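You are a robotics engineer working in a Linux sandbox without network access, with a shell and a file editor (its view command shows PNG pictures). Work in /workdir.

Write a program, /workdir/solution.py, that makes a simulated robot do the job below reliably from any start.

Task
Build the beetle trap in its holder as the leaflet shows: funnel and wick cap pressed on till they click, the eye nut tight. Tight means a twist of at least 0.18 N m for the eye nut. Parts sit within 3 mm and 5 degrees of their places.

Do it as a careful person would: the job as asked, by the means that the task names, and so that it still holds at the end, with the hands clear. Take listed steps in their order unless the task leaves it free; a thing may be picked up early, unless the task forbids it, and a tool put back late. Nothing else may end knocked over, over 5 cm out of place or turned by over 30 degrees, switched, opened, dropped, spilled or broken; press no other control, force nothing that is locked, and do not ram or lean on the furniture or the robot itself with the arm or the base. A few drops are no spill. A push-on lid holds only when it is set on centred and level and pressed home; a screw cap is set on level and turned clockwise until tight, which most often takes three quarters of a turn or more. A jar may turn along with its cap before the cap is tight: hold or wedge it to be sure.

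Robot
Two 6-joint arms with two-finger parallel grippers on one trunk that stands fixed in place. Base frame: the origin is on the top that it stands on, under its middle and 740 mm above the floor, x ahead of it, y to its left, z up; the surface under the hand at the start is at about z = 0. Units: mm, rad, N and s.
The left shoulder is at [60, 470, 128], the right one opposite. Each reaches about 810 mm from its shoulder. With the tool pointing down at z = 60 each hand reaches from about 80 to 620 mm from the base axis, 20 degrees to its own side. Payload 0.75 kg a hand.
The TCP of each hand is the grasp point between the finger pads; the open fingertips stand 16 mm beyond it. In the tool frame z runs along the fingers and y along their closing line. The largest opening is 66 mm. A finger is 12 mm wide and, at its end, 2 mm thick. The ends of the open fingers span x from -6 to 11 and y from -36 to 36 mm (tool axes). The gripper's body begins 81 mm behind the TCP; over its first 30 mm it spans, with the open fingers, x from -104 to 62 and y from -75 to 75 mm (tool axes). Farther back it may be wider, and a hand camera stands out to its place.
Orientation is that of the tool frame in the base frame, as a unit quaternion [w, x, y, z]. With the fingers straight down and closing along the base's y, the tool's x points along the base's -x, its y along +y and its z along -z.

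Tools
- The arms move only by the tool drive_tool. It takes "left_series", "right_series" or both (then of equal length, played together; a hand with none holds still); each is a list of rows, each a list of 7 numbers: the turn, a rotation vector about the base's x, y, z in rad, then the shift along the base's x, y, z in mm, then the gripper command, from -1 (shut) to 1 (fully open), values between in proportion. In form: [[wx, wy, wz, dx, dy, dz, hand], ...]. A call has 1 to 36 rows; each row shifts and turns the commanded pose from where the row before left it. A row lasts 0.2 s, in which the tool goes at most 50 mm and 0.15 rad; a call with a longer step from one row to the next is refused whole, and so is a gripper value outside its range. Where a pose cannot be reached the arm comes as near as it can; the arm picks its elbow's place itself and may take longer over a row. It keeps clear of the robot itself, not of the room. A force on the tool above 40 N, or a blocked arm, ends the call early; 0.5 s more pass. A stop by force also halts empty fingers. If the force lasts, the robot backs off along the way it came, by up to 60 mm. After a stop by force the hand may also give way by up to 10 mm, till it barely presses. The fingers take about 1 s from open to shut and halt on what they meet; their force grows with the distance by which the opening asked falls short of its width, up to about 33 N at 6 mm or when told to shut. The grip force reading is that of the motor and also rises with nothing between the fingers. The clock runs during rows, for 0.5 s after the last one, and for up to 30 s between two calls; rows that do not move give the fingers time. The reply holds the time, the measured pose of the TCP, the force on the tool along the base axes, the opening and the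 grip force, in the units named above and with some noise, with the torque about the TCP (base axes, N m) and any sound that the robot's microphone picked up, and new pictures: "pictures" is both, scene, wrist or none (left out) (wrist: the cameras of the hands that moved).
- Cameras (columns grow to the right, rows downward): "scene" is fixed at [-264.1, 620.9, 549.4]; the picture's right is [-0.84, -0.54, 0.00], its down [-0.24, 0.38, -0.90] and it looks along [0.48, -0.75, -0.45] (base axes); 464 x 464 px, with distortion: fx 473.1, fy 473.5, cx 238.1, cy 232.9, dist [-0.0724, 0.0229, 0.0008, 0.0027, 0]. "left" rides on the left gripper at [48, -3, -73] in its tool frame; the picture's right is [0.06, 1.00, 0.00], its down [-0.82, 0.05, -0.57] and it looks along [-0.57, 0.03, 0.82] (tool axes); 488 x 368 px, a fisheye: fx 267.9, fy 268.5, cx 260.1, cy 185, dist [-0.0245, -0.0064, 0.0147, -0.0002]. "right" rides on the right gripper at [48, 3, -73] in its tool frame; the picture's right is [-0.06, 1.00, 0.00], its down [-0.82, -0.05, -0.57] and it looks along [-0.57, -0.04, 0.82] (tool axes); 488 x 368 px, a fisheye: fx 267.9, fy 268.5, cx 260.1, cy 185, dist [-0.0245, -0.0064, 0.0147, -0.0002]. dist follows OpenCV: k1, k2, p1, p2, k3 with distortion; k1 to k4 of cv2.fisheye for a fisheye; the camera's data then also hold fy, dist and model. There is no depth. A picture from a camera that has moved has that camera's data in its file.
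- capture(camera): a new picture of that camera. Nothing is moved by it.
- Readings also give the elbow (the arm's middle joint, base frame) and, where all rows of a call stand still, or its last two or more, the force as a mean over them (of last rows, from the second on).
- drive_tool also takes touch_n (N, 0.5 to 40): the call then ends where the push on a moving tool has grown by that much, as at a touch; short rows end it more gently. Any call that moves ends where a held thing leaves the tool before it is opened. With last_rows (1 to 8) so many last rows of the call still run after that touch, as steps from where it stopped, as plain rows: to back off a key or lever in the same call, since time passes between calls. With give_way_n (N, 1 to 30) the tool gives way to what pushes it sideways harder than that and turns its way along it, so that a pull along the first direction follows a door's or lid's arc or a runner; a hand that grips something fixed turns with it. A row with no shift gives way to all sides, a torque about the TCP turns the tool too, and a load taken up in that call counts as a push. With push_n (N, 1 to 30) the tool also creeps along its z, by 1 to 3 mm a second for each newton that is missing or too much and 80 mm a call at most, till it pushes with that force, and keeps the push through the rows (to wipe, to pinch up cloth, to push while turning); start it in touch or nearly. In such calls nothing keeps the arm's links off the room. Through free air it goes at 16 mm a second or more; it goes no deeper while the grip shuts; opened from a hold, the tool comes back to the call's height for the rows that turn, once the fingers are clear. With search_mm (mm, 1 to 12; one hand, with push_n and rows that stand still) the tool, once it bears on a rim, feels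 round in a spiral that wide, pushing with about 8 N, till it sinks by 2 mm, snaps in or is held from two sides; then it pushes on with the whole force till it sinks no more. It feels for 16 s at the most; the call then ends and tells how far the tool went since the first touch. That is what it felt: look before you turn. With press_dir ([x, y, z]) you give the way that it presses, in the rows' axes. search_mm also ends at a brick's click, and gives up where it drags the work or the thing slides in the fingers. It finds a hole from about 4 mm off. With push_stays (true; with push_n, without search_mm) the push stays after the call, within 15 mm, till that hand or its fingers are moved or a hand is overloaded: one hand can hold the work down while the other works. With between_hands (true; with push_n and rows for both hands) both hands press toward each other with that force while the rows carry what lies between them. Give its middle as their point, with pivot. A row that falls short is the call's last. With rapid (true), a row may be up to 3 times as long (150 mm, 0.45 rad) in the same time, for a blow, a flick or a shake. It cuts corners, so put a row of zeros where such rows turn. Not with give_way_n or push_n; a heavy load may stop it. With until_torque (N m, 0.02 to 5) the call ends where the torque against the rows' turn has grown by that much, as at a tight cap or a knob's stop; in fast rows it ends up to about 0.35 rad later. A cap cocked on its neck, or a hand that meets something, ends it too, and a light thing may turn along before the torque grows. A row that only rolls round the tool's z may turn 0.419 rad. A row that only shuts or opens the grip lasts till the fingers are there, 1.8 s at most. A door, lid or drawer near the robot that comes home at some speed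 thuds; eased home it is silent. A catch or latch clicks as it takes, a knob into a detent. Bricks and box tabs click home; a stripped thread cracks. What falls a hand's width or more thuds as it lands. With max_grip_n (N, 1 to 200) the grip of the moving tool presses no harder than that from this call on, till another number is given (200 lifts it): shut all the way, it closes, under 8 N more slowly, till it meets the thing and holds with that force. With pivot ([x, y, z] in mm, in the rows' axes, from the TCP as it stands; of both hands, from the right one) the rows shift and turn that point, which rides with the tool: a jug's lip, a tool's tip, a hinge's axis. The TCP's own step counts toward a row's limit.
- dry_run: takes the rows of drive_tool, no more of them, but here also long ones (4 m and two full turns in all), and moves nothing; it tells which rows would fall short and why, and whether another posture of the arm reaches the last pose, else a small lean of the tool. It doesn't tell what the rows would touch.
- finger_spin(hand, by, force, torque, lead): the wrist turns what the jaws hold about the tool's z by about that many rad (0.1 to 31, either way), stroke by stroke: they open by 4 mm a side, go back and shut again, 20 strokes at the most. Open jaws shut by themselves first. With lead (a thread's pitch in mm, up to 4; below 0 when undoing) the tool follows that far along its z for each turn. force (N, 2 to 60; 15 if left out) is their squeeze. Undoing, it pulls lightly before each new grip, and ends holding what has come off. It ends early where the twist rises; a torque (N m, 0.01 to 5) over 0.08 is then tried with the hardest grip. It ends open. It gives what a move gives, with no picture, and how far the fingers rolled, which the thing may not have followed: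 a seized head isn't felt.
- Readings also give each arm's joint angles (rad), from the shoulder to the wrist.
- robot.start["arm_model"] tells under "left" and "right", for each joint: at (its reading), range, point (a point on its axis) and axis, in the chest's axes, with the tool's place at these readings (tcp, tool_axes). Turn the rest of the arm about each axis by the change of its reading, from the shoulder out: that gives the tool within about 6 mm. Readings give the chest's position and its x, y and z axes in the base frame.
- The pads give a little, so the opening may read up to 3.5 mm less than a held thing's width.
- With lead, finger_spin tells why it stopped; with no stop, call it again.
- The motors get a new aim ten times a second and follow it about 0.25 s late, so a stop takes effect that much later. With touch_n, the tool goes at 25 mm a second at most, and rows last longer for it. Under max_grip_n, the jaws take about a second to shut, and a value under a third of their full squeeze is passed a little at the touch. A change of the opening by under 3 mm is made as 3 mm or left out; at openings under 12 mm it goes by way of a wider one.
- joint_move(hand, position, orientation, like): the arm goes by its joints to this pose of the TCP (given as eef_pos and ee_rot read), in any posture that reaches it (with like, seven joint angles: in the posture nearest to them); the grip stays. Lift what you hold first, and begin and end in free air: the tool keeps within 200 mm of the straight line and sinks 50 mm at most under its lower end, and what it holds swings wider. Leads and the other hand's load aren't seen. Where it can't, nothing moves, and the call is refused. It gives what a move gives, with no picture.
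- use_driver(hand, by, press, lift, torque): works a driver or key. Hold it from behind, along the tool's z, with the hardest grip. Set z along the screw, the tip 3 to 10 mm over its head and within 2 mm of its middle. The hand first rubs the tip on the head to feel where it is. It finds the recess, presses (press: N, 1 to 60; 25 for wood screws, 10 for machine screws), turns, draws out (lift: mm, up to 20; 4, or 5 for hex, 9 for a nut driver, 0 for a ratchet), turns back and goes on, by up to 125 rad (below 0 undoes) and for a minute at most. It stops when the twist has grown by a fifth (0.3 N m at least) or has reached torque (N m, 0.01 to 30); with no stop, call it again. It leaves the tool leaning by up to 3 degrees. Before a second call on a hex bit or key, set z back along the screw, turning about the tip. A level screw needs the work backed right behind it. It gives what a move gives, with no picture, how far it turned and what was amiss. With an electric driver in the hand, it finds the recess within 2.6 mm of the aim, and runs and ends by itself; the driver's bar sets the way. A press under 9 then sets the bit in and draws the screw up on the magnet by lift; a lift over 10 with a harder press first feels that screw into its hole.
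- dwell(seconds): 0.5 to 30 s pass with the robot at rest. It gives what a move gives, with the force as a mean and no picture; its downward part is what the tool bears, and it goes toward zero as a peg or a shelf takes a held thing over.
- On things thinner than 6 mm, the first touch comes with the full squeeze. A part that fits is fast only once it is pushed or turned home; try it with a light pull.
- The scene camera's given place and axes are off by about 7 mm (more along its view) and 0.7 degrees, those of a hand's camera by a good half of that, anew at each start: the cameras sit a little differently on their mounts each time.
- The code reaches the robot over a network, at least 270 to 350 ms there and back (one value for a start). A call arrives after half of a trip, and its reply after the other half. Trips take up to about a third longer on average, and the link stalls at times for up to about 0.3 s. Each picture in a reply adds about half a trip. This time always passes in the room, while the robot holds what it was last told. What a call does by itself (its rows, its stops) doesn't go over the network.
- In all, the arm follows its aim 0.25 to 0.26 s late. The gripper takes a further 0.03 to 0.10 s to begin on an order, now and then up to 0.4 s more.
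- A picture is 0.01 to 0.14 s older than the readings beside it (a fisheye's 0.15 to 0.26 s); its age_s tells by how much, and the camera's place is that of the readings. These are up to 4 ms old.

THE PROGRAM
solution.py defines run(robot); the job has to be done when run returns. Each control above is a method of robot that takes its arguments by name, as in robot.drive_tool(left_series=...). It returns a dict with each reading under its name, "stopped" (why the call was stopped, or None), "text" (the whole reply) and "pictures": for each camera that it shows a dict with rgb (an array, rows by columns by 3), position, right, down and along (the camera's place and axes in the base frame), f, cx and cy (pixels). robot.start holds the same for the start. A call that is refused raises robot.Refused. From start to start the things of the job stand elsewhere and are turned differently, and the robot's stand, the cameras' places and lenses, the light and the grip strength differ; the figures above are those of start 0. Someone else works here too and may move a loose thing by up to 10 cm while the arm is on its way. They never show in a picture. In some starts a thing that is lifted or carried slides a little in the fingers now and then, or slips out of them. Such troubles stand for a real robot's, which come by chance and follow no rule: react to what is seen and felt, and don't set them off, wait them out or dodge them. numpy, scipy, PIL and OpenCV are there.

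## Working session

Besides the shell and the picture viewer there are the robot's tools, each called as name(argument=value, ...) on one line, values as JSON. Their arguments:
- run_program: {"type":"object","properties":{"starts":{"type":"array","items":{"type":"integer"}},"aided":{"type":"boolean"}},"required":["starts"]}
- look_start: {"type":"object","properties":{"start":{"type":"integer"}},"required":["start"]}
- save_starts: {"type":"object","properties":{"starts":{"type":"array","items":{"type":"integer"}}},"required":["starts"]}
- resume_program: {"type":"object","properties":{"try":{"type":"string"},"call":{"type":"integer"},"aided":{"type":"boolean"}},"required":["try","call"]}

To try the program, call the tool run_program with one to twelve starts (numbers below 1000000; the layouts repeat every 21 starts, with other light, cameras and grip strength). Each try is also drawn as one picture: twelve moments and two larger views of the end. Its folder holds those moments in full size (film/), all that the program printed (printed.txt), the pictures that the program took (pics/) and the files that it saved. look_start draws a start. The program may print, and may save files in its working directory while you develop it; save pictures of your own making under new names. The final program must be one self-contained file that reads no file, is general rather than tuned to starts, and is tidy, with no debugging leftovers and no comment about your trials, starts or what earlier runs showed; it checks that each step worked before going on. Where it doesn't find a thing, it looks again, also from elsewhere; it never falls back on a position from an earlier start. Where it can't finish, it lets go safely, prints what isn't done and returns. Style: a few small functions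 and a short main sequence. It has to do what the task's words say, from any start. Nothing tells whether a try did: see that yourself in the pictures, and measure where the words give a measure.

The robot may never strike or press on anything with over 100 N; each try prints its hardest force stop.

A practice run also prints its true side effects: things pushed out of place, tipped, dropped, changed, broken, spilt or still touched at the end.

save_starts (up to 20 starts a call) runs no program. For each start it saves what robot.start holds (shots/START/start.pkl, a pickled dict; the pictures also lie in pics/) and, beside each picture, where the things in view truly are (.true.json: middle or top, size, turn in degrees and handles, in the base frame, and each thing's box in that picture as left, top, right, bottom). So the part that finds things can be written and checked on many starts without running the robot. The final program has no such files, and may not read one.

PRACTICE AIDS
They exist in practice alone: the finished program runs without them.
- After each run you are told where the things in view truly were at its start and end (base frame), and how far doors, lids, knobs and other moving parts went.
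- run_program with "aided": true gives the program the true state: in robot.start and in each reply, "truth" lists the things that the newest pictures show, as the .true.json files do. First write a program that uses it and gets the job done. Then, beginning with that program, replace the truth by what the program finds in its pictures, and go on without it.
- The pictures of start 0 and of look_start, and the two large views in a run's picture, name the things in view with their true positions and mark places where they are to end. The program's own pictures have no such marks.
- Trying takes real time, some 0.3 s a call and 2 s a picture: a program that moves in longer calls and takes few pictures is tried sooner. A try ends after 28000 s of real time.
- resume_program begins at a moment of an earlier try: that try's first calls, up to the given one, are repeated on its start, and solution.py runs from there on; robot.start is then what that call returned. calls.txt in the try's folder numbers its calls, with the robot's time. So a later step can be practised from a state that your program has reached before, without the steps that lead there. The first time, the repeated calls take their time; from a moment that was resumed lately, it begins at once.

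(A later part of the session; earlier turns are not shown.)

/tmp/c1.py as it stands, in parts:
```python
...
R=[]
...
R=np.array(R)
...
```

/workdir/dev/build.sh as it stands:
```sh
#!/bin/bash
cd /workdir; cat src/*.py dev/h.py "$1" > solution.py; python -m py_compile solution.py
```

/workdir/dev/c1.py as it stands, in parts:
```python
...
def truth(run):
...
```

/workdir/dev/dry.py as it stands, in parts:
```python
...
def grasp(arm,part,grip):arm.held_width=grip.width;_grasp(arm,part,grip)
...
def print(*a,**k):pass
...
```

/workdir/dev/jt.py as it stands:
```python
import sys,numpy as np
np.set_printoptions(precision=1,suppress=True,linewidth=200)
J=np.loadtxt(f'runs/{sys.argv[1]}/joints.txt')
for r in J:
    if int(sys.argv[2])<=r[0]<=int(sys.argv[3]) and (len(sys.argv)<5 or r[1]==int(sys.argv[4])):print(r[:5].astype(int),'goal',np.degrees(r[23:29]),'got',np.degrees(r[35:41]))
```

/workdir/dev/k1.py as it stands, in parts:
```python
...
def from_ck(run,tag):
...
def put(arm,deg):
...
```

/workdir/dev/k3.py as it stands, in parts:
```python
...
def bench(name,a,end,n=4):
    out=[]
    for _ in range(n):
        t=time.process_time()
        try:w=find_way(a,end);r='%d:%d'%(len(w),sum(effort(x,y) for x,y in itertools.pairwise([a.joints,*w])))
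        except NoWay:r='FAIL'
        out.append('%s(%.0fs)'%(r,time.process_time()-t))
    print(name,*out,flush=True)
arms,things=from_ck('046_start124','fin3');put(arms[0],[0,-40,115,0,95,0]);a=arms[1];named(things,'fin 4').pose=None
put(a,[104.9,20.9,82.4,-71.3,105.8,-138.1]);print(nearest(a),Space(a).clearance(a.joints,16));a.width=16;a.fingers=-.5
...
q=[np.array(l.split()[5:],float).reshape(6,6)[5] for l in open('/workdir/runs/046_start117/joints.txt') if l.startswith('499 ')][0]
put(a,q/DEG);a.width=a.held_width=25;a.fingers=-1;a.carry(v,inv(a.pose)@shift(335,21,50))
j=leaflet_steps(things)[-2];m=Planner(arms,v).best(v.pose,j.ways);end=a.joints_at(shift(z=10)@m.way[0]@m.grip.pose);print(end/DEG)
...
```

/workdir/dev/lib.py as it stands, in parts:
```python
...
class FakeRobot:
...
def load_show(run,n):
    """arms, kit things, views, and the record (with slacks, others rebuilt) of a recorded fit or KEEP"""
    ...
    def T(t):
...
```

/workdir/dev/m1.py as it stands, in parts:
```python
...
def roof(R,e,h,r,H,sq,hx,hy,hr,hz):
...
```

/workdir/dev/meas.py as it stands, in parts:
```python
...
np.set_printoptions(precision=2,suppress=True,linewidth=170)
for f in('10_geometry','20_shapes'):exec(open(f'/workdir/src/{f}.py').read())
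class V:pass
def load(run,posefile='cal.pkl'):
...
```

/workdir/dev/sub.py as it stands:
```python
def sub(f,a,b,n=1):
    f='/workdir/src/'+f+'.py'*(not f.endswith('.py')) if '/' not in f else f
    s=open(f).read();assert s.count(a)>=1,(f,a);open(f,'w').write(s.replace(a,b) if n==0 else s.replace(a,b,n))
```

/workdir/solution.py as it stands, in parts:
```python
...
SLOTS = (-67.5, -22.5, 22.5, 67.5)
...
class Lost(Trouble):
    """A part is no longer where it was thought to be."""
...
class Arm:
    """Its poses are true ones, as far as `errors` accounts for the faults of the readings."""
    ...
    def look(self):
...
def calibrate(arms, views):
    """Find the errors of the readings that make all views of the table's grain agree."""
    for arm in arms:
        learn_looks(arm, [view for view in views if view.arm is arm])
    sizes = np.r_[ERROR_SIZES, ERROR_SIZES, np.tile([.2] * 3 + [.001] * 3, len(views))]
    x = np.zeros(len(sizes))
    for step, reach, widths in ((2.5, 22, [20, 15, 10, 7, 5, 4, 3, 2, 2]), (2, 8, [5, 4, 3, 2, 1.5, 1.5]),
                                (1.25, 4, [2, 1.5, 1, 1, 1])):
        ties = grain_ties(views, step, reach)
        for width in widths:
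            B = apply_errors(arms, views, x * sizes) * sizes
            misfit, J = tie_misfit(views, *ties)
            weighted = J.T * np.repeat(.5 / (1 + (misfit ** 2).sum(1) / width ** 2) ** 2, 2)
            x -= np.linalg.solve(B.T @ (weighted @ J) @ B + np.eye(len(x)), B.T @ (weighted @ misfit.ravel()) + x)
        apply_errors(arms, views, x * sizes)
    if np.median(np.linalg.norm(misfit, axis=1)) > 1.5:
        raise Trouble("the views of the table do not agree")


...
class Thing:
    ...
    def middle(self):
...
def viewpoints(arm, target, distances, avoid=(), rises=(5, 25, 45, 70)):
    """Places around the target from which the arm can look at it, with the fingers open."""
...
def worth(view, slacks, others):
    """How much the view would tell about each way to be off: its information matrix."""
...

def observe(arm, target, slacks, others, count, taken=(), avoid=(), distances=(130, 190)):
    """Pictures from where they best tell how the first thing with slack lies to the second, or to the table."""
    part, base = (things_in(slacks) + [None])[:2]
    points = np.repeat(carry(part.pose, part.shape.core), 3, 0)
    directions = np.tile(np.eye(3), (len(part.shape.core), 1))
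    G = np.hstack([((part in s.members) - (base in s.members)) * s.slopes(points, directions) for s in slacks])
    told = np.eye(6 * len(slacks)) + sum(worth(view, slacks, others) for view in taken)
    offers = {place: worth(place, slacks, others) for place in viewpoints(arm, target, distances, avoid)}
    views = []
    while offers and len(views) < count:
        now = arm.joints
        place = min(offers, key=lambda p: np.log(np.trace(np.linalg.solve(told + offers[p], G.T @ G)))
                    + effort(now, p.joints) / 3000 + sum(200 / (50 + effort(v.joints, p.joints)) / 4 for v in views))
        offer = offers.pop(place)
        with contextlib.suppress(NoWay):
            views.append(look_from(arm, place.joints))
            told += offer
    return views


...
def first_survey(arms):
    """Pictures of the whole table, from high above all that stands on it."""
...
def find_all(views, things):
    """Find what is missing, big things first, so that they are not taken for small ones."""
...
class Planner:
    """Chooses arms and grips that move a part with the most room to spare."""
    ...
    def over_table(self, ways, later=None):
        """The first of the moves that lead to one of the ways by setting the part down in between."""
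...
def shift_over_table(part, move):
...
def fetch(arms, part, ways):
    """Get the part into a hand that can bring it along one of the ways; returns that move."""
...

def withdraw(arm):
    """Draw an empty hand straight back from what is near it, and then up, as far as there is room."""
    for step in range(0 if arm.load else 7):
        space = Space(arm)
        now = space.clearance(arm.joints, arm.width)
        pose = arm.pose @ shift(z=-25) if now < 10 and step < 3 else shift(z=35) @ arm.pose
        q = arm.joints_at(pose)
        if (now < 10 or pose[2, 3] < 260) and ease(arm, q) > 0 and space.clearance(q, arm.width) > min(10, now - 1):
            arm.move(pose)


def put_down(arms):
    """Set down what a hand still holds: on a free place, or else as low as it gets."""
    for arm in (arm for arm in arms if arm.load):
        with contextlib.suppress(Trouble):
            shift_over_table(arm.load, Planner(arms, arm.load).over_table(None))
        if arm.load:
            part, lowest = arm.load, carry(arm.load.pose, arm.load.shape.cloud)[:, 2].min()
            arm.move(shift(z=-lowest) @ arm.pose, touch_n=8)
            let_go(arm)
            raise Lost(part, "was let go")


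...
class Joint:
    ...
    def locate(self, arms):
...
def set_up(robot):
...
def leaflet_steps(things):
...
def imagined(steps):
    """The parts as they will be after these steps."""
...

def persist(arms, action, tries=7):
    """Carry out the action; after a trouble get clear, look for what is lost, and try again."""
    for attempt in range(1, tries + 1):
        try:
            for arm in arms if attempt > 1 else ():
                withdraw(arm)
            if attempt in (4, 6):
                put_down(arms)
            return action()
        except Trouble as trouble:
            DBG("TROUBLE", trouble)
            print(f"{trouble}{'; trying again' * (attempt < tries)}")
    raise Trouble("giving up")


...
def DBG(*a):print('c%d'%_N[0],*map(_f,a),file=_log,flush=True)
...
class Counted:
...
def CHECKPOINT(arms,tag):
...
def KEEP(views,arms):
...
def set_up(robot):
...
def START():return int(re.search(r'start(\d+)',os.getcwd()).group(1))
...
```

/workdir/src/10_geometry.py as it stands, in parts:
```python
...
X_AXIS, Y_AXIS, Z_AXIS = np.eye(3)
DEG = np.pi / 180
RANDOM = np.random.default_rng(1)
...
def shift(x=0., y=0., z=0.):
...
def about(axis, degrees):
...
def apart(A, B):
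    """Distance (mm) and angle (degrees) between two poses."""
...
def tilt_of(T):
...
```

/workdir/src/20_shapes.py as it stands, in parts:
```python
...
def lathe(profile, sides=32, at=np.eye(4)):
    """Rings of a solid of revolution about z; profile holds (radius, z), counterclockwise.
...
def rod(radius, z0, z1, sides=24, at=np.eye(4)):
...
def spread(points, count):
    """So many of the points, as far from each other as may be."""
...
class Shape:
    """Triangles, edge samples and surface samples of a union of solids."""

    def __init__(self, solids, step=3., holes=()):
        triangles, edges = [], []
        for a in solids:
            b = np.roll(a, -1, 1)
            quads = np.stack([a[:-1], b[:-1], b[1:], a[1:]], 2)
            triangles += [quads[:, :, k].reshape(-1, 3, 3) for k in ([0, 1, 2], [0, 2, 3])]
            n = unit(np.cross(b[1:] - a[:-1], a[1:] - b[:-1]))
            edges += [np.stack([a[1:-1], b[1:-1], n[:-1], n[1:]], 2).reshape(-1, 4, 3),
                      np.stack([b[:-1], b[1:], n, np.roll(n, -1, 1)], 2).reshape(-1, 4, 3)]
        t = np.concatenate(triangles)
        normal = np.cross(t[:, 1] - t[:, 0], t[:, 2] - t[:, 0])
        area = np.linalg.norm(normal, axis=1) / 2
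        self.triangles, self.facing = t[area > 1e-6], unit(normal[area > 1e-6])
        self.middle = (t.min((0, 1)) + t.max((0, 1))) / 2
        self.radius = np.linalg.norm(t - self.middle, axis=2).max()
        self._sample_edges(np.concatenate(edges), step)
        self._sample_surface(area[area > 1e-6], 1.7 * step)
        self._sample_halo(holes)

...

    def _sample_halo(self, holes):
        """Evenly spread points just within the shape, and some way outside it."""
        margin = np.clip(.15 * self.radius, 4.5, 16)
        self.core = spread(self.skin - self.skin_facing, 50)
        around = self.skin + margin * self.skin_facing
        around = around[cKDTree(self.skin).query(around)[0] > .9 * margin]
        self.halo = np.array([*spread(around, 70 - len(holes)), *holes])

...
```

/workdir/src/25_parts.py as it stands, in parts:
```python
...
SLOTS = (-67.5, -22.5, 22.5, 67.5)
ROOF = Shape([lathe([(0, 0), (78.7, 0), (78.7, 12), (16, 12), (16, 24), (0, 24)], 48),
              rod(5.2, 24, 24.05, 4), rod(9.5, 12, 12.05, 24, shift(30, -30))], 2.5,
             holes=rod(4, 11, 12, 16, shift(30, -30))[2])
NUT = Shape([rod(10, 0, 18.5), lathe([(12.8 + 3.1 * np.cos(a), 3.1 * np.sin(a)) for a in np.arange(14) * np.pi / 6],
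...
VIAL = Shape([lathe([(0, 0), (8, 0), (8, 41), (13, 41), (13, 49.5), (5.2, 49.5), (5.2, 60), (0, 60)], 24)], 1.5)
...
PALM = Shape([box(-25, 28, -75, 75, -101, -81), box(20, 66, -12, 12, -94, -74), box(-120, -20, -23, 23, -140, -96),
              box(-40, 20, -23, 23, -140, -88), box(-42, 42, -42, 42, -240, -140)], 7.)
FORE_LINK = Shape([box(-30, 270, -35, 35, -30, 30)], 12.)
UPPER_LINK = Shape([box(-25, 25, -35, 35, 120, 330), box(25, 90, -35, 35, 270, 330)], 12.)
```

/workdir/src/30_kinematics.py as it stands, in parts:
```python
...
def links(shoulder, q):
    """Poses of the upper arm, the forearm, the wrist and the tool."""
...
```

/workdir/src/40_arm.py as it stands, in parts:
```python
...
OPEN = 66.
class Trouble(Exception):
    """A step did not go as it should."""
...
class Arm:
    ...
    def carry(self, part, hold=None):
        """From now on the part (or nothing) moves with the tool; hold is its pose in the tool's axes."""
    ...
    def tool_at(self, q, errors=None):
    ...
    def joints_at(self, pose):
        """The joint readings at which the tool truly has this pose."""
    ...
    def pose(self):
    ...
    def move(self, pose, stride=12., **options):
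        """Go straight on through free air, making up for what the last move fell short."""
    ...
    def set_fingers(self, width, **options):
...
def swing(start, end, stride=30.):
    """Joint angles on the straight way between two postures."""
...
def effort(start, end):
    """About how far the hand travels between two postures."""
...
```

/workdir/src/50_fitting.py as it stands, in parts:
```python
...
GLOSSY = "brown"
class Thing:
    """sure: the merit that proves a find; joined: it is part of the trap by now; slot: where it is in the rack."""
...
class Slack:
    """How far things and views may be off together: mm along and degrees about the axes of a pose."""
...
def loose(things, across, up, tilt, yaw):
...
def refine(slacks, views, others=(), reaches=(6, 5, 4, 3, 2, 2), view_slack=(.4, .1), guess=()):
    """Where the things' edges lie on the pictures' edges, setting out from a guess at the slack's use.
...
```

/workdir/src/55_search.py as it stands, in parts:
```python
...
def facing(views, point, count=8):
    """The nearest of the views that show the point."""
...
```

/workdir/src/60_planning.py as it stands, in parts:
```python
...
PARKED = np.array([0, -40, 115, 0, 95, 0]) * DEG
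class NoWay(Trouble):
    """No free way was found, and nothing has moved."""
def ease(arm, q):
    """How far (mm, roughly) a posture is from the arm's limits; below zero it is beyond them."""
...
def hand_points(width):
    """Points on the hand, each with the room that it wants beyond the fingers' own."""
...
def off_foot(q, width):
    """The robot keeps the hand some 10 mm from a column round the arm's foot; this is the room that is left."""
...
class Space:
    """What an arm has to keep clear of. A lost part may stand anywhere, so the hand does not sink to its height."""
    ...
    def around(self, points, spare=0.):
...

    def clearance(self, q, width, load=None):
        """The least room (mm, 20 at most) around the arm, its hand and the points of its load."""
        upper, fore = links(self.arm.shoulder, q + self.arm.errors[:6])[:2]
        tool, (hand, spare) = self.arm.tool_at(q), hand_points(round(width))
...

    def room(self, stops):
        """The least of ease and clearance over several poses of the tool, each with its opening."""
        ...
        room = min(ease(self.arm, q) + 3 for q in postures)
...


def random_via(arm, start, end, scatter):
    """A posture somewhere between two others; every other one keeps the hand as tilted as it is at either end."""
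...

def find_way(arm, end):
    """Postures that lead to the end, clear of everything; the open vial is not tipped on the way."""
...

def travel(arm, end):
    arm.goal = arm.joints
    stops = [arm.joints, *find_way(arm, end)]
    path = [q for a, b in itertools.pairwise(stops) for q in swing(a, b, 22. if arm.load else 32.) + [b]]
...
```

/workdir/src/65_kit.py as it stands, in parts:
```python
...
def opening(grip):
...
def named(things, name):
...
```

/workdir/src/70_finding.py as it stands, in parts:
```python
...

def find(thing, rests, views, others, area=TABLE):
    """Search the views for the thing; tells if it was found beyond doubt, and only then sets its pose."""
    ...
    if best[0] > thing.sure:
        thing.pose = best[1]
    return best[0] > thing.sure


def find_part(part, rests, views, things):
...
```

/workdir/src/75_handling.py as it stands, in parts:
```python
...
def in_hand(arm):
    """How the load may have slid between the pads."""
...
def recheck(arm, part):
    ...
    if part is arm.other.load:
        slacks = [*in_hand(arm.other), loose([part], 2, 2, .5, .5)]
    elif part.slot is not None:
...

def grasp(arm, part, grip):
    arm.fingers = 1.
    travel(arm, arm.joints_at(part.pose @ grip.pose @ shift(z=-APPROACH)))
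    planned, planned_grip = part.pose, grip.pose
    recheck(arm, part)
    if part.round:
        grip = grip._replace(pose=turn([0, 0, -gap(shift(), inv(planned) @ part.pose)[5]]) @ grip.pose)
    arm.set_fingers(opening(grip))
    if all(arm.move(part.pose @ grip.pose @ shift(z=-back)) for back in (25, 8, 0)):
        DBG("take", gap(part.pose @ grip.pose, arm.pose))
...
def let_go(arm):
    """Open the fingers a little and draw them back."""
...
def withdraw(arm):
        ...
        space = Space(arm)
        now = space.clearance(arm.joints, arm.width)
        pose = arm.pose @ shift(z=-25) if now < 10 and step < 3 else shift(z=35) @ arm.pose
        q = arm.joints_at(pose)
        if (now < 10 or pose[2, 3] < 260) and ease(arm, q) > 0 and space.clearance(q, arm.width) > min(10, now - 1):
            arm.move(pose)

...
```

```bash
cd /workdir/dev && export OMP_NUM_THREADS=1 OPENBLAS_NUM_THREADS=1; python - <<'EOF'
from sub import sub
s=open('/workdir/src/60_planning.py').read()
a=s.index('    def clearance(self');b=s.index('    def room(self, stops)')
sub('60_planning',s[a:b],'''    def rooms(self, q, width, load=None):
        """The room (mm, 20 at most) around the fingers, the palm, the arm and the load, and within the arm."""
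        upper, fore = links(self.arm.shoulder, q + self.arm.errors[:6])[:2]
        tool, (hand, spare), n = self.arm.tool_at(q), hand_points(round(width)), len(PALM.cloud)
        hand, palm = carry(tool, hand), carry(inv(fore) @ tool, PALM.cloud[PALM.cloud[:, 2] > -141])
        return np.array([self.around(hand[n:], spare[n:]), self.around(hand[:n], spare[:n]),
                         self.around(np.r_[carry(upper, UPPER_LINK.cloud), carry(fore, FORE_LINK.cloud)], 10.),
                         20. if load is None else self.around(carry(tool, load)), off_foot(q, width),
                         np.linalg.norm(palm - np.clip(palm * X_AXIS, 0, 260), axis=1).min() - 30])

    def clearance(self, q, width):
        return self.rooms(q, width).min()

''')
a=s.index('def find_way');b=s.index('def travel')
sub('60_planning',s[a:b],'''class Route:
    """Finds postures that lead to the end, clear of everything; the open vial is not tipped on the way."""

    def __init__(self, arm, end):
        self.arm, self.start, self.end, self.space, self.room = arm, arm.joints, end, Space(arm), 16.
        self.hand = max(arm.width, (arm.fingers + 1) * OPEN / 2), arm.load and carry(arm.hold, arm.load.shape.cloud[::2])
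        self.steepest = max(self.tipped(self.start), self.tipped(end)) + 30
        rooms = [(q, self.space.rooms(q, *self.hand)) for q in (self.start, end)]
        self.narrows = [(q, np.maximum(np.minimum(room, 5), room.min()) - 1.5) for q, room in rooms]

    def tipped(self, q):
        return tilt_of(self.arm.tool_at(q) @ self.arm.hold) if self.arm.load and self.arm.load.shape is VIAL else 0

    def free(self, q, spare=0.):
        """Near either end, less room will do if there is no more at that end."""
        least = np.minimum(*(room + .06 * effort(q, end) for end, room in self.narrows))
        return self.tipped(q) < self.steepest and all(
            self.space.rooms(q, *self.hand) >= np.minimum(least, self.room) + spare)

    def passable(self, a, b):
        return all(self.free(q) for q in RANDOM.permutation(swing(a, b, 18.)))

    def shortened(self, way):
        k = next((k for k in range(len(way) - 1, 1, -1) if self.passable(way[0], way[k])), 1)
        return way[1:] and [way[k], *self.shortened(way[k:])]

    def stops(self):
        if self.passable(self.start, self.end):
            return [self.end]
        trees = [[self.start]], [[self.end]]
        for attempt in range(2000):
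            self.room = max(11., 16 - attempt / 180)
            via = random_via(self.arm, self.start, self.end, min(.1 + attempt / 150, .7))
            if attempt > 100 and attempt % 2:
                tree = trees[RANDOM.integers(2)]
                tip = tree[RANDOM.integers(len(tree) // 2, len(tree))][-1]
                via = random_via(self.arm, tip, tip, RANDOM.uniform(.05, .4))
            if ease(self.arm, via) > 0 and self.free(via, 2.):
                reached = [self.grow(tree, via) for tree in trees]
                if all(reached):
                    return self.shortened(reached[0] + reached[1][-2::-1])
        raise NoWay(f"the {self.arm.side} arm finds no free way")

    def grow(self, tree, via):
        """Lengthen one of the tree's ways to the posture, if that can be done."""
        for way in sorted(tree, key=lambda way: effort(way[-1], via))[:2]:
            if self.passable(way[-1], via):
                tree.append(way + [via])
                return tree[-1]


''')
sub('60_planning','*find_way(arm, end)]','*Route(arm, end).stops()]')
sub('/workdir/dev/k3.py','find_way(a,end)','Route(a,end).stops()')
sub('/workdir/dev/k3.py',"a.carry(v,inv(a.pose)@shift(335,21,50))","a.carry(v,inv(min(v.grips,key=lambda g:tilt_of(a.pose@inv(g.pose))).pose));print(q/DEG,v.pose[:3,3])")
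EOF
python k3.py
```

```text
[(2, 'palm', 'mast'), (28, 'forearm', 'mast'), (61, 'upper arm', 'right foot'), (63, 'finger', 'mast'), (81, 'finger', 'mast')] -2.5062085376247323
124 FAIL(15s) FAIL(15s) FAIL(14s) FAIL(15s)
34 4:1029(0s) 2:605(0s) 3:635(0s) 2:533(0s)
[45.87 33.12 77.31 48.25 63.08 87.33] [336.29  22.8   46.99]
[  97.31  -24.69  106.65  -42.72   81.04 -111.37]
117 7:2477(7s) 3:2042(3s) 6:1883(1s) 4:2194(4s)
```

```bash
cd /workdir/dev && export OMP_NUM_THREADS=1 OPENBLAS_NUM_THREADS=1; cat > k4.py <<'EOF'
from k1 import *
arms,things=from_ck('046_start124','fin3');put(arms[0],[0,-40,115,0,95,0]);a=arms[1];named(things,'fin 4').pose=None
for d in ([102.8,8.2,111.7,-86.7,80.2,-124.3],[98.4,15.8,95.3,-77.9,86.9,-134.4],[101.5,17.7,90.7,-73.4,94.7,-136.1],[104.9,20.9,82.4,-71.3,105.8,-138.1]):
    q=put(a,d);a.width=16;a.fingers=-.5;print(Space(a).rooms(q,16),a.pose[:3,3],a.pose[:3,2],links(a.shoulder,q)[2][:3,3],ease(a,q))
r=Route(a,PARKED);T=[]
g=r.grow
def grow(tree,via):
    if not any(t is tree for t in T):T.append(tree)
    return g(tree,via)
r.grow=grow
try:r.stops()
except NoWay:print([len(t) for t in T]);print(np.array([w[-1] for w in T[0]])[:12]/DEG)
EOF
python k4.py
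```

```text
[ 20.    20.    20.    20.   128.51  35.89] [163.78 -50.53 238.39] [ 0.93  0.34 -0.12] [ -20.15 -117.24  266.9 ] 103.01993077813746
[ 20.    -1.82  20.    20.   159.26  30.83] [189.88 -32.29 247.83] [ 0.97  0.12 -0.2 ] [ -1.18 -55.67 292.47] 90.64162279794317
[ 20.    -3.01  20.    20.   161.63  23.29] [164.88 -41.24 250.53] [ 0.97  0.02 -0.22] [-26.24 -46.13 301.01] 71.57597975420548
[ 20.    -2.51  17.91  20.   166.9   10.32] [133.54 -49.11 268.82] [ 0.97 -0.09 -0.21] [-56.88 -30.72 318.02] 42.5162477084999
[1, 572]
[[ 104.9   20.9   82.4  -71.3  105.8 -138.1]]
```

```bash
cd /workdir/dev && export OMP_NUM_THREADS=1 OPENBLAS_NUM_THREADS=1; cat > c4.py <<'EOF'
from lib import *
from c1 import truth
HOLES=Shape([rod(5.2, 24, 24.05, 4), rod(9.5, 12, 12.05, 24, shift(30, -30))],2.5)
for run in sys.argv[1:]:
    arms,things,views,d=load_show(run,1);roof=named(things,'roof');t0=time.process_time()
    ty=[t['yaw'] for t in truth(run) if 'roof' in t['name']][0];yaw=lambda P:(np.arctan2(P[1,0],P[0,0])/DEG-ty+180)%360-180
    V=facing(views,roof.middle);R=[]
    for a in range(0,360,8):
        h=Thing('h',HOLES,GLOSSY,roof.pose@about(Z_AXIS,a))
        f=refine([Slack([h],h.pose,.3,(0,0,5))],V,[roof],(3,2,2));R.append((f.score,f.support[h],yaw(f.poses[h])))
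    R.sort(reverse=True);o=[r for r in R if abs(r[2]-R[0][2])>6][0]
    print(run[9:],'old %.0f new %.0f (%.0f,%.2f) 2nd %.0f (%.0f) %.0fs'%(yaw(roof.pose),R[0][2],R[0][0],R[0][1],o[2],o[0],time.process_time()-t0),end=' | ',flush=True)
EOF
R=($(cd ../runs; ls -d 046_* 041_*)); n=${#R[@]}; (python c4.py ${R[@]:0:n/2} > /tmp/c2a.txt 2>&1 &  python c4.py ${R[@]:n/2} > /tmp/c2b.txt 2>&1; wait); cat /tmp/c2a.txt /tmp/c2b.txt
```

```text
29 old -0 new -0 (108,0.94) 2nd 24 (34) 2s | 32 old -0 new 0 (109,0.88) 2nd -7 (31) 2s | 34 old -0 new -0 (106,0.91) 2nd 15 (37) 2s | 35 old -1 new -1 (107,0.91) 2nd -26 (33) 2s | 36 old -1 new -1 (107,0.87) 2nd 23 (44) 2s | 37 old 0 new 0 (110,0.88) 2nd 10 (29) 2s | 38 old -0 new 0 (101,0.94) 2nd -25 (28) 2s | 39 old 0 new 0 (100,0.84) 2nd 23 (32) 2s | 40 old 0 new 0 (108,0.88) 2nd 24 (24) 2s | 41 old -1 new -1 (98,0.85) 2nd -25 (26) 2s | 49 old -1 new -1 (100,0.85) 2nd -24 (23) 2s | 54 old 0 new -0 (109,0.94) 2nd 24 (39) 2s | 101 old -0 new -0 (93,0.85) 2nd 11 (35) 2s | 102 old 0 new 0 (105,0.88) 2nd 24 (29) 2s | 117 old 0 new 0 (107,0.90) 2nd -12 (34) 2s | 118 old 1 new 0 (89,0.82) 2nd -12 (38) 2s | 124 old -0 new -0 (118,0.95) 2nd 25 (39) 2s | 129 old -1 new -1 (120,0.93) 2nd -16 (27) 2s | 136 old -0 new -0 (106,0.92) 2nd 6 (29) 2s | 144 old -0 new 0 (107,0.86) 2nd 24 (29) 2s | 155 old -0 new -0 (104,0.93) 2nd 15 (51) 2s | 157 old -0 new -0 (110,0.92) 2nd -24 (35) 2s | 34 old 62 new -0 (107,0.91) 2nd 14 (36) 2s | 54 old 0 new 0 (108,0.94) 2nd 9 (39) 2s | 
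```

```bash
cd /workdir/dev && export OMP_NUM_THREADS=1 OPENBLAS_NUM_THREADS=1; python - <<'EOF'
from sub import sub
sub('25_parts','''ROOF = Shape([lathe([(0, 0), (78.7, 0), (78.7, 12), (16, 12), (16, 24), (0, 24)], 48),
              rod(5.2, 24, 24.05, 4), rod(9.5, 12, 12.05, 24, shift(30, -30))], 2.5,
             holes=rod(4, 11, 12, 16, shift(30, -30))[2])''','''HOLES = [rod(5.2, 24, 24.05, 4), rod(9.5, 12, 12.05, 24, shift(30, -30))]
ROOF = Shape([lathe([(0, 0), (78.7, 0), (78.7, 12), (16, 12), (16, 24), (0, 24)], 48), *HOLES], 2.5)
ROOF_HOLES = Shape(HOLES, 2.5)''')
sub('20_shapes','step=3., holes=()):','step=3.):')
sub('20_shapes','self._sample_halo(holes)','self._sample_halo()')
sub('20_shapes','def _sample_halo(self, holes):','def _sample_halo(self):')
sub('20_shapes','''        around = around[cKDTree(self.skin).query(around)[0] > .9 * margin]
        self.halo = np.array([*spread(around, 70 - len(holes)), *holes])''','''        self.halo = spread(around[cKDTree(self.skin).query(around)[0] > .9 * margin], 70)''')
sub('70_finding','''def find(thing, rests''','''def turn_roof(roof, views):
    """Only its holes tell how the roof is turned."""
    views = facing(views, roof.middle)
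    ways = [Thing("holes", ROOF_HOLES, GLOSSY, roof.pose @ about(Z_AXIS, angle)) for angle in range(0, 360, 8)]
    fits = [(refine([Slack([way], way.pose, .3, (0, 0, 5))], views, [roof], (3, 2, 2)), way) for way in ways]
    best, way = max(fits, key=lambda pair: pair[0].score)
    roof.pose = best.poses[way]


def find(thing, rests''')
sub('70_finding','''        thing.pose = best[1]
    return''','''        thing.pose = best[1]
        if thing.shape is ROOF:
            turn_roof(thing, views)
    return''')
sub('75_handling','''        slacks = [*in_hand(arm.other), loose([part], 2, 2, .5, .5)]''','''        slacks = [loose([part], 2, 2, 1, 1)]''')
sub('75_handling','''    arm.set_fingers(opening(grip))
    if all(''','''    if max(apart(planned @ planned_grip, part.pose @ grip.pose)) > 14:
        raise Trouble(f"the {part.name} has shifted")
    arm.set_fingers(opening(grip))
    if all(''')
sub('75_handling','''    grasp(arm, part, grip)
    let_go(giver)
    giver.move(giver.pose @ shift(z=-35))''','''    try:
        grasp(arm, part, grip)
        let_go(giver)
    finally:
        giver.move(giver.pose @ shift(z=-35))''')
sub('75_handling','''        now = space.clearance(arm.joints, arm.width)
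        pose = arm.pose @ shift(z=-25) if now < 10 and step < 3 else shift(z=35) @ arm.pose
        q = arm.joints_at(pose)
        if (now < 10 or pose[2, 3] < 260) and ease(arm, q) > 0 and space.clearance(q, arm.width) > min(10, now - 1):
            arm.move(pose)''','''        now = space.rooms(arm.joints, arm.width)
        tight = min(now[:2]) < 10
        pose = arm.pose @ shift(z=-25) if tight and step < 3 else shift(z=35) @ arm.pose
        q, least = arm.joints_at(pose), np.minimum(10, now - 1)
        if (tight or pose[2, 3] < 260) and ease(arm, q) > 0 and all(space.rooms(q, arm.width) > least):
            arm.move(pose)''')
EOF
cd ..; grep -h " recheck " runs/04[16]_*/dbg.txt | grep -v "recheck fin" | sed -E 's/.*recheck ([a-z]+) ([0-9]+) \[(.*)\].*/\1 \2 \3/' | awk '{d=sqrt($3^2+$4^2+$5^2);a=sqrt($6^2+$7^2+$8^2); if(d>5||a>6||$2<45)printf "%s %d/%.0f/%.0f; ",$1,$2,d,a}'; echo; grep -B6 -A8 "does not show" runs/046_start144/dbg.txt | cut -c1-140
```

```text
strainer 0/1/0; strainer 50/2/7; nut 62/2/24; nut 74/1/14; strainer 41/0/4; strainer 40/0/7; nut 70/1/8; vial 35/1/0; strainer 2/5/1; nut 74/1/11; nut 69/4/17; nut 70/1/17; nut 71/2/13; vial 34/1/2; vial 44/0/1; nut 83/4/12; vial 56/9/1; nut 70/3/17; cap 75/5/0; 
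c117 CHECKPOINT strainer t=343 real=740 cpu=97
c117 moves funnel ('right', 15)
c121 #8 recheck funnel 69 [-0.2 0.9 -0.1 -0.3 -0.1 -0.1] E<-3 -1 -0 t0 y0> 0s
c125 take [0.4 -0.7 -0.2 -0.1 -0.1 -0.1]
c126 grip funnel 20.50 20.60 31.00
c130 #9 sight funnel 62 14 [0.0 -0.2 -0.0 0.1 0.1 -0.1] E<-2 -1 0 t0 y-2> E<-2 -1 -1 t0 y-0> 0s
c130 TROUBLE the funnel does not show as it should in the hand
c130 moves funnel ('right', 15)
c135 #10 sight funnel 62 61 [-0.2 -0.1 -0.9 -0.1 -0.1 0.1] E<-2 -1 -0 t0 y-1> E<-2 -1 -1 t1 y-1> 0s
c135 measured funnel [0.9 -1.9 23.5 0.6 0.7 0.4]
c136 follow [0.0 0.0 17.5] [-1.0 0.4 -1.8 0.5 0.4 -0.1]
c137 follow [0.0 0.0 14.5] [0.1 0.3 -2.1 0.1 -0.1 -0.1]
c138 follow [0.0 0.0 11.5] [-0.4 -0.3 0.4 -0.1 0.1 -0.1]
c139 follow [0.0 0.0 2.0] [1.3 -0.3 2.2 -0.4 -0.4 0.1]
c140 press 10 [-0.3 -0.9 1.1 -0.4 -0.0 0.2] [3.0 4.3 17.0]
```

```bash
cd /workdir; grep -h " recheck nut" runs/04[16]_*/dbg.txt | awk '{print $5,$9,$10,$11}' | tr '\n' ';'; echo; sed -n 126,136p runs/046_start144/calls.txt | tr '\n' ';'; python dev/jt.py 046_start144 112 135; grep CHECKPOINT runs/046_start144/dbg.txt | head -5
```

```text
69 1.5 -0.5 -0.5];73 -4.7 1.6 -2.7];62 21.3 -8.7 7.3];74 13.3 0.8 -3.2];71 1.3 -0.4 0.0];72 2.2 -2.1 -0.9];75 -0.2 -0.2 -0.6];79 0.3 0.0 -1.1];70 5.0 6.3 -2.3];77 -0.3 -0.0 5.9];65 1.3 -1.6 -3.9];75 0.7 -0.1 1.9];74 6.1 -9.0 -3.2];58 -0.2 -1.4 1.1];69 7.8 15.5 -0.4];70 10.7 12.6 5.5];72 0.1 0.1 -1.2];71 -8.1 -9.0 3.3];72 -0.3 2.4 1.6];68 0.0 -1.9 -0.2];80 0.2 -0.4 -0.5];83 9.3 7.5 0.5];63 0.1 -0.4 -1.3];69 -0.9 -0.5 1.8];73 0.1 -0.0 1.1];68 -0.1 -0.1 -1.6];70 0.2 -1.1 0.6];64 -0.3 -1.3 1.3];70 16.6 3.7 -0.8];
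126 389.7 s drive_tool;127 392.1 s drive_tool;128 397.7 s drive_tool;129 399.1 s drive_tool;130 399.5 s capture;131 402.3 s drive_tool;132 404.0 s drive_tool;133 404.4 s capture;134 413.6 s drive_tool;135 413.9 s capture;136 416.4 s drive_tool;[112   1   1   4   0] goal [ 62.4   8.4 103.6   0.3  67.8 -26.4] got [ 62.4   9.  103.4   0.2  68.1 -26.2]
[113   1   1   5   0] goal [ 62.4   7.   99.    0.2  74.4 -26.2] got [ 62.4   6.9  99.    0.2  74.3 -26.2]
[116   0   1  53   0] goal [-86.   29.3  97.   98.6  34.7  60.6] got [-85.6  29.6  97.2  97.9  34.4  61.1]
[119   0   1  49   0] goal [  0. -40. 115.   0.  95.   0.] got [ -0.1 -39.7 115.4  -0.1  94.7   0.1]
[120   1   1  13   0] goal [ 45.1  15.5  93.9 -20.7 102.1 -31.8] got [ 45.2  15.3  94.1 -20.7 102.2 -32.1]
[123   1   1   6   0] goal [ 43.   14.5 102.9 -21.6  94.2 -30.5] got [ 43.1  14.4 103.2 -21.3  94.1 -30.7]
[124   1   1   3   0] goal [ 42.   14.3 106.1 -22.   91.2 -30.1] got [ 41.9  14.4 105.8 -21.9  91.2 -30.2]
[125   1   1   2   0] goal [ 41.6  14.3 107.5 -22.2  89.7 -29.9] got [ 41.5  14.3 107.6 -22.3  89.7 -29.8]
[127   1   1   7   1] goal [ 41.5   9.8 103.3 -22.8  97.7 -33.1] got [ 41.5   9.8 103.6 -22.7  97.2 -33. ]
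[128   1   1  22   1] goal [ 57.9  -5.3  96.8   8.6  75.  -32. ] got [ 57.7  -5.6  97.6   8.5  75.  -32.6]
[129   1   1   2   1] goal [ 57.9  -5.2  98.6   8.6  73.2 -32.3] got [ 58.1  -5.2  98.5   8.5  73.1 -31.9]
[131   1   1   2   1] goal [ 57.9  -5.3  96.8   8.6  75.  -32. ] got [ 57.9  -5.2  96.7   8.8  75.3 -32. ]
[132   1   1   3   1] goal [ 57.9  -5.2  98.6   8.6  73.2 -32.3] got [ 57.9  -5.2  98.    8.8  73.6 -32.4]
[134   0   1  35   0] goal [ -88.    19.1  111.5  108.4   32.6 -128.2] got [ -87.1   19.1  112.1  109.5   32.  -129. ]
c56 CHECKPOINT found t=144 real=264 cpu=28
c82 CHECKPOINT jar t=226 real=583 cpu=75
c117 CHECKPOINT strainer t=343 real=740 cpu=97
c148 CHECKPOINT funnel t=434 real=818 cpu=102
c192 CHECKPOINT fin1 t=562 real=958 cpu=112
```

```bash
cd /workdir/dev && python - <<'EOF'
from sub import sub
sub('60_planning','count, taken=(), avoid=(), distances=(130, 190)):','count, taken, avoid):')
sub('60_planning','''    offers = {place: worth(place, slacks, others) for place in viewpoints(arm, target, distances, avoid)}
    views = []
''','''    places = list(viewpoints(arm, target, (130, 190), avoid))
    if len(places) < 6:
        places += viewpoints(arm, target, (160, 220, 260), avoid)
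    offers, views = {place: worth(place, slacks, others) for place in places}, []
''')
sub('75_handling','''def put_down(arms):
    """Set down what a hand still holds: on a free place, or else as low as it gets."""
    for arm in (arm for arm in arms if arm.load):
        with contextlib.suppress(Trouble):
            shift_over_table(arm.load, Planner(arms, arm.load).over_table(None))
        if arm.load:
            part, lowest = arm.load, carry(arm.load.pose, arm.load.shape.cloud)[:, 2].min()
            arm.move(shift(z=-lowest) @ arm.pose, touch_n=8)
            let_go(arm)
            raise Lost(part, "was let go")''','''def put_down(arms, part):
    shift_over_table(part, Planner(arms, part).over_table(None))


def empty_hand(arms, arm):
    """Set down what the hand still holds: on a free place, or else as low as it gets."""
    with contextlib.suppress(Trouble):
        put_down(arms, arm.load)
    if arm.load:
        arm.move(shift(z=-carry(arm.load.pose, arm.load.shape.cloud)[:, 2].min()) @ arm.pose, touch_n=8)
        let_go(arm)''')
sub('90_main','''def persist(arms, action, tries=7):
    """Carry out the action; after a trouble get clear, look for what is lost, and try again."""''','''def persist(arms, action, tries=8):
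    """Carry out the action; after a trouble get clear and try again, now and then with a new grip."""''')
sub('90_main','''                withdraw(arm)
            if attempt in (4, 6):
                put_down(arms)
''','''                withdraw(arm)
                if arm.load and arm.load.stands and attempt % 2:
                    put_down(arms, arm.load)
''')
sub('90_main','''    with contextlib.suppress(Trouble):
        put_down(arms)
    for arm in arms:
        with contextlib.suppress(Trouble):
''','''    for arm in arms:
        with contextlib.suppress(Trouble):
            if arm.load:
                empty_hand(arms, arm)
''')
EOF
cat > inject.py <<'EOF'
_DROP={}
_play2=Arm.play
def _dropping(s,path,*a,**k):
    p=s.load
    if p and p.name in _DROP and len(path):
        z0=_DROP.setdefault('z'+p.name,p.middle[2])
        for i,q in enumerate(path):
            if carry(s.tool_at(q)@s.hold,p.shape.middle)[2]-z0>_DROP[p.name]:
                del _DROP[p.name];_play2(s,path[:i+1]);DBG('DROP',p.name,p.middle);s.set_fingers(s.width+5);s.set_fingers(0.)
                return _play2(s,path[i:],*a,**k)
    return _play2(s,path,*a,**k)
Arm.play=_dropping
EOF
cat inject.py - > drop.py <<'EOF'
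def run(robot):
    try:
        arms,things=set_up(Counted(robot));steps=leaflet_steps(things);views=first_survey(arms);calibrate(arms,views);find_all(views,things);KEEP(views,arms);CHECKPOINT(arms,'found')
        step=steps[3+START()%4];_DROP[step.part.name]=(45,62,80)[START()%3]
        with imagined(steps[:3]):ways=step.ways
        step.hunches=lambda things:[named(things,'rack').pose@shift(0,SLOTS[START()%4],8)]
        def act():step.locate(arms);CHECKPOINT(arms,'located');fetch(arms,step.part,ways);arms[0].look();arms[1].look()
        persist(arms,act,3);DBG('GOT IT')
    except Exception:DBG(traceback.format_exc()[-300:])
EOF
cd ..; dev/build.sh dev/drop.py; python -c "import ast;ast.parse(open('solution.py').read())"; grep -n "observe(" src/*.py | cut -c1-80
```

```text
src/60_planning.py:183:def observe(arm, target, slacks, others, count, taken, av
src/80_joining.py:74:        result = fit(slacks, [own, *observe(arm.other, targ
```

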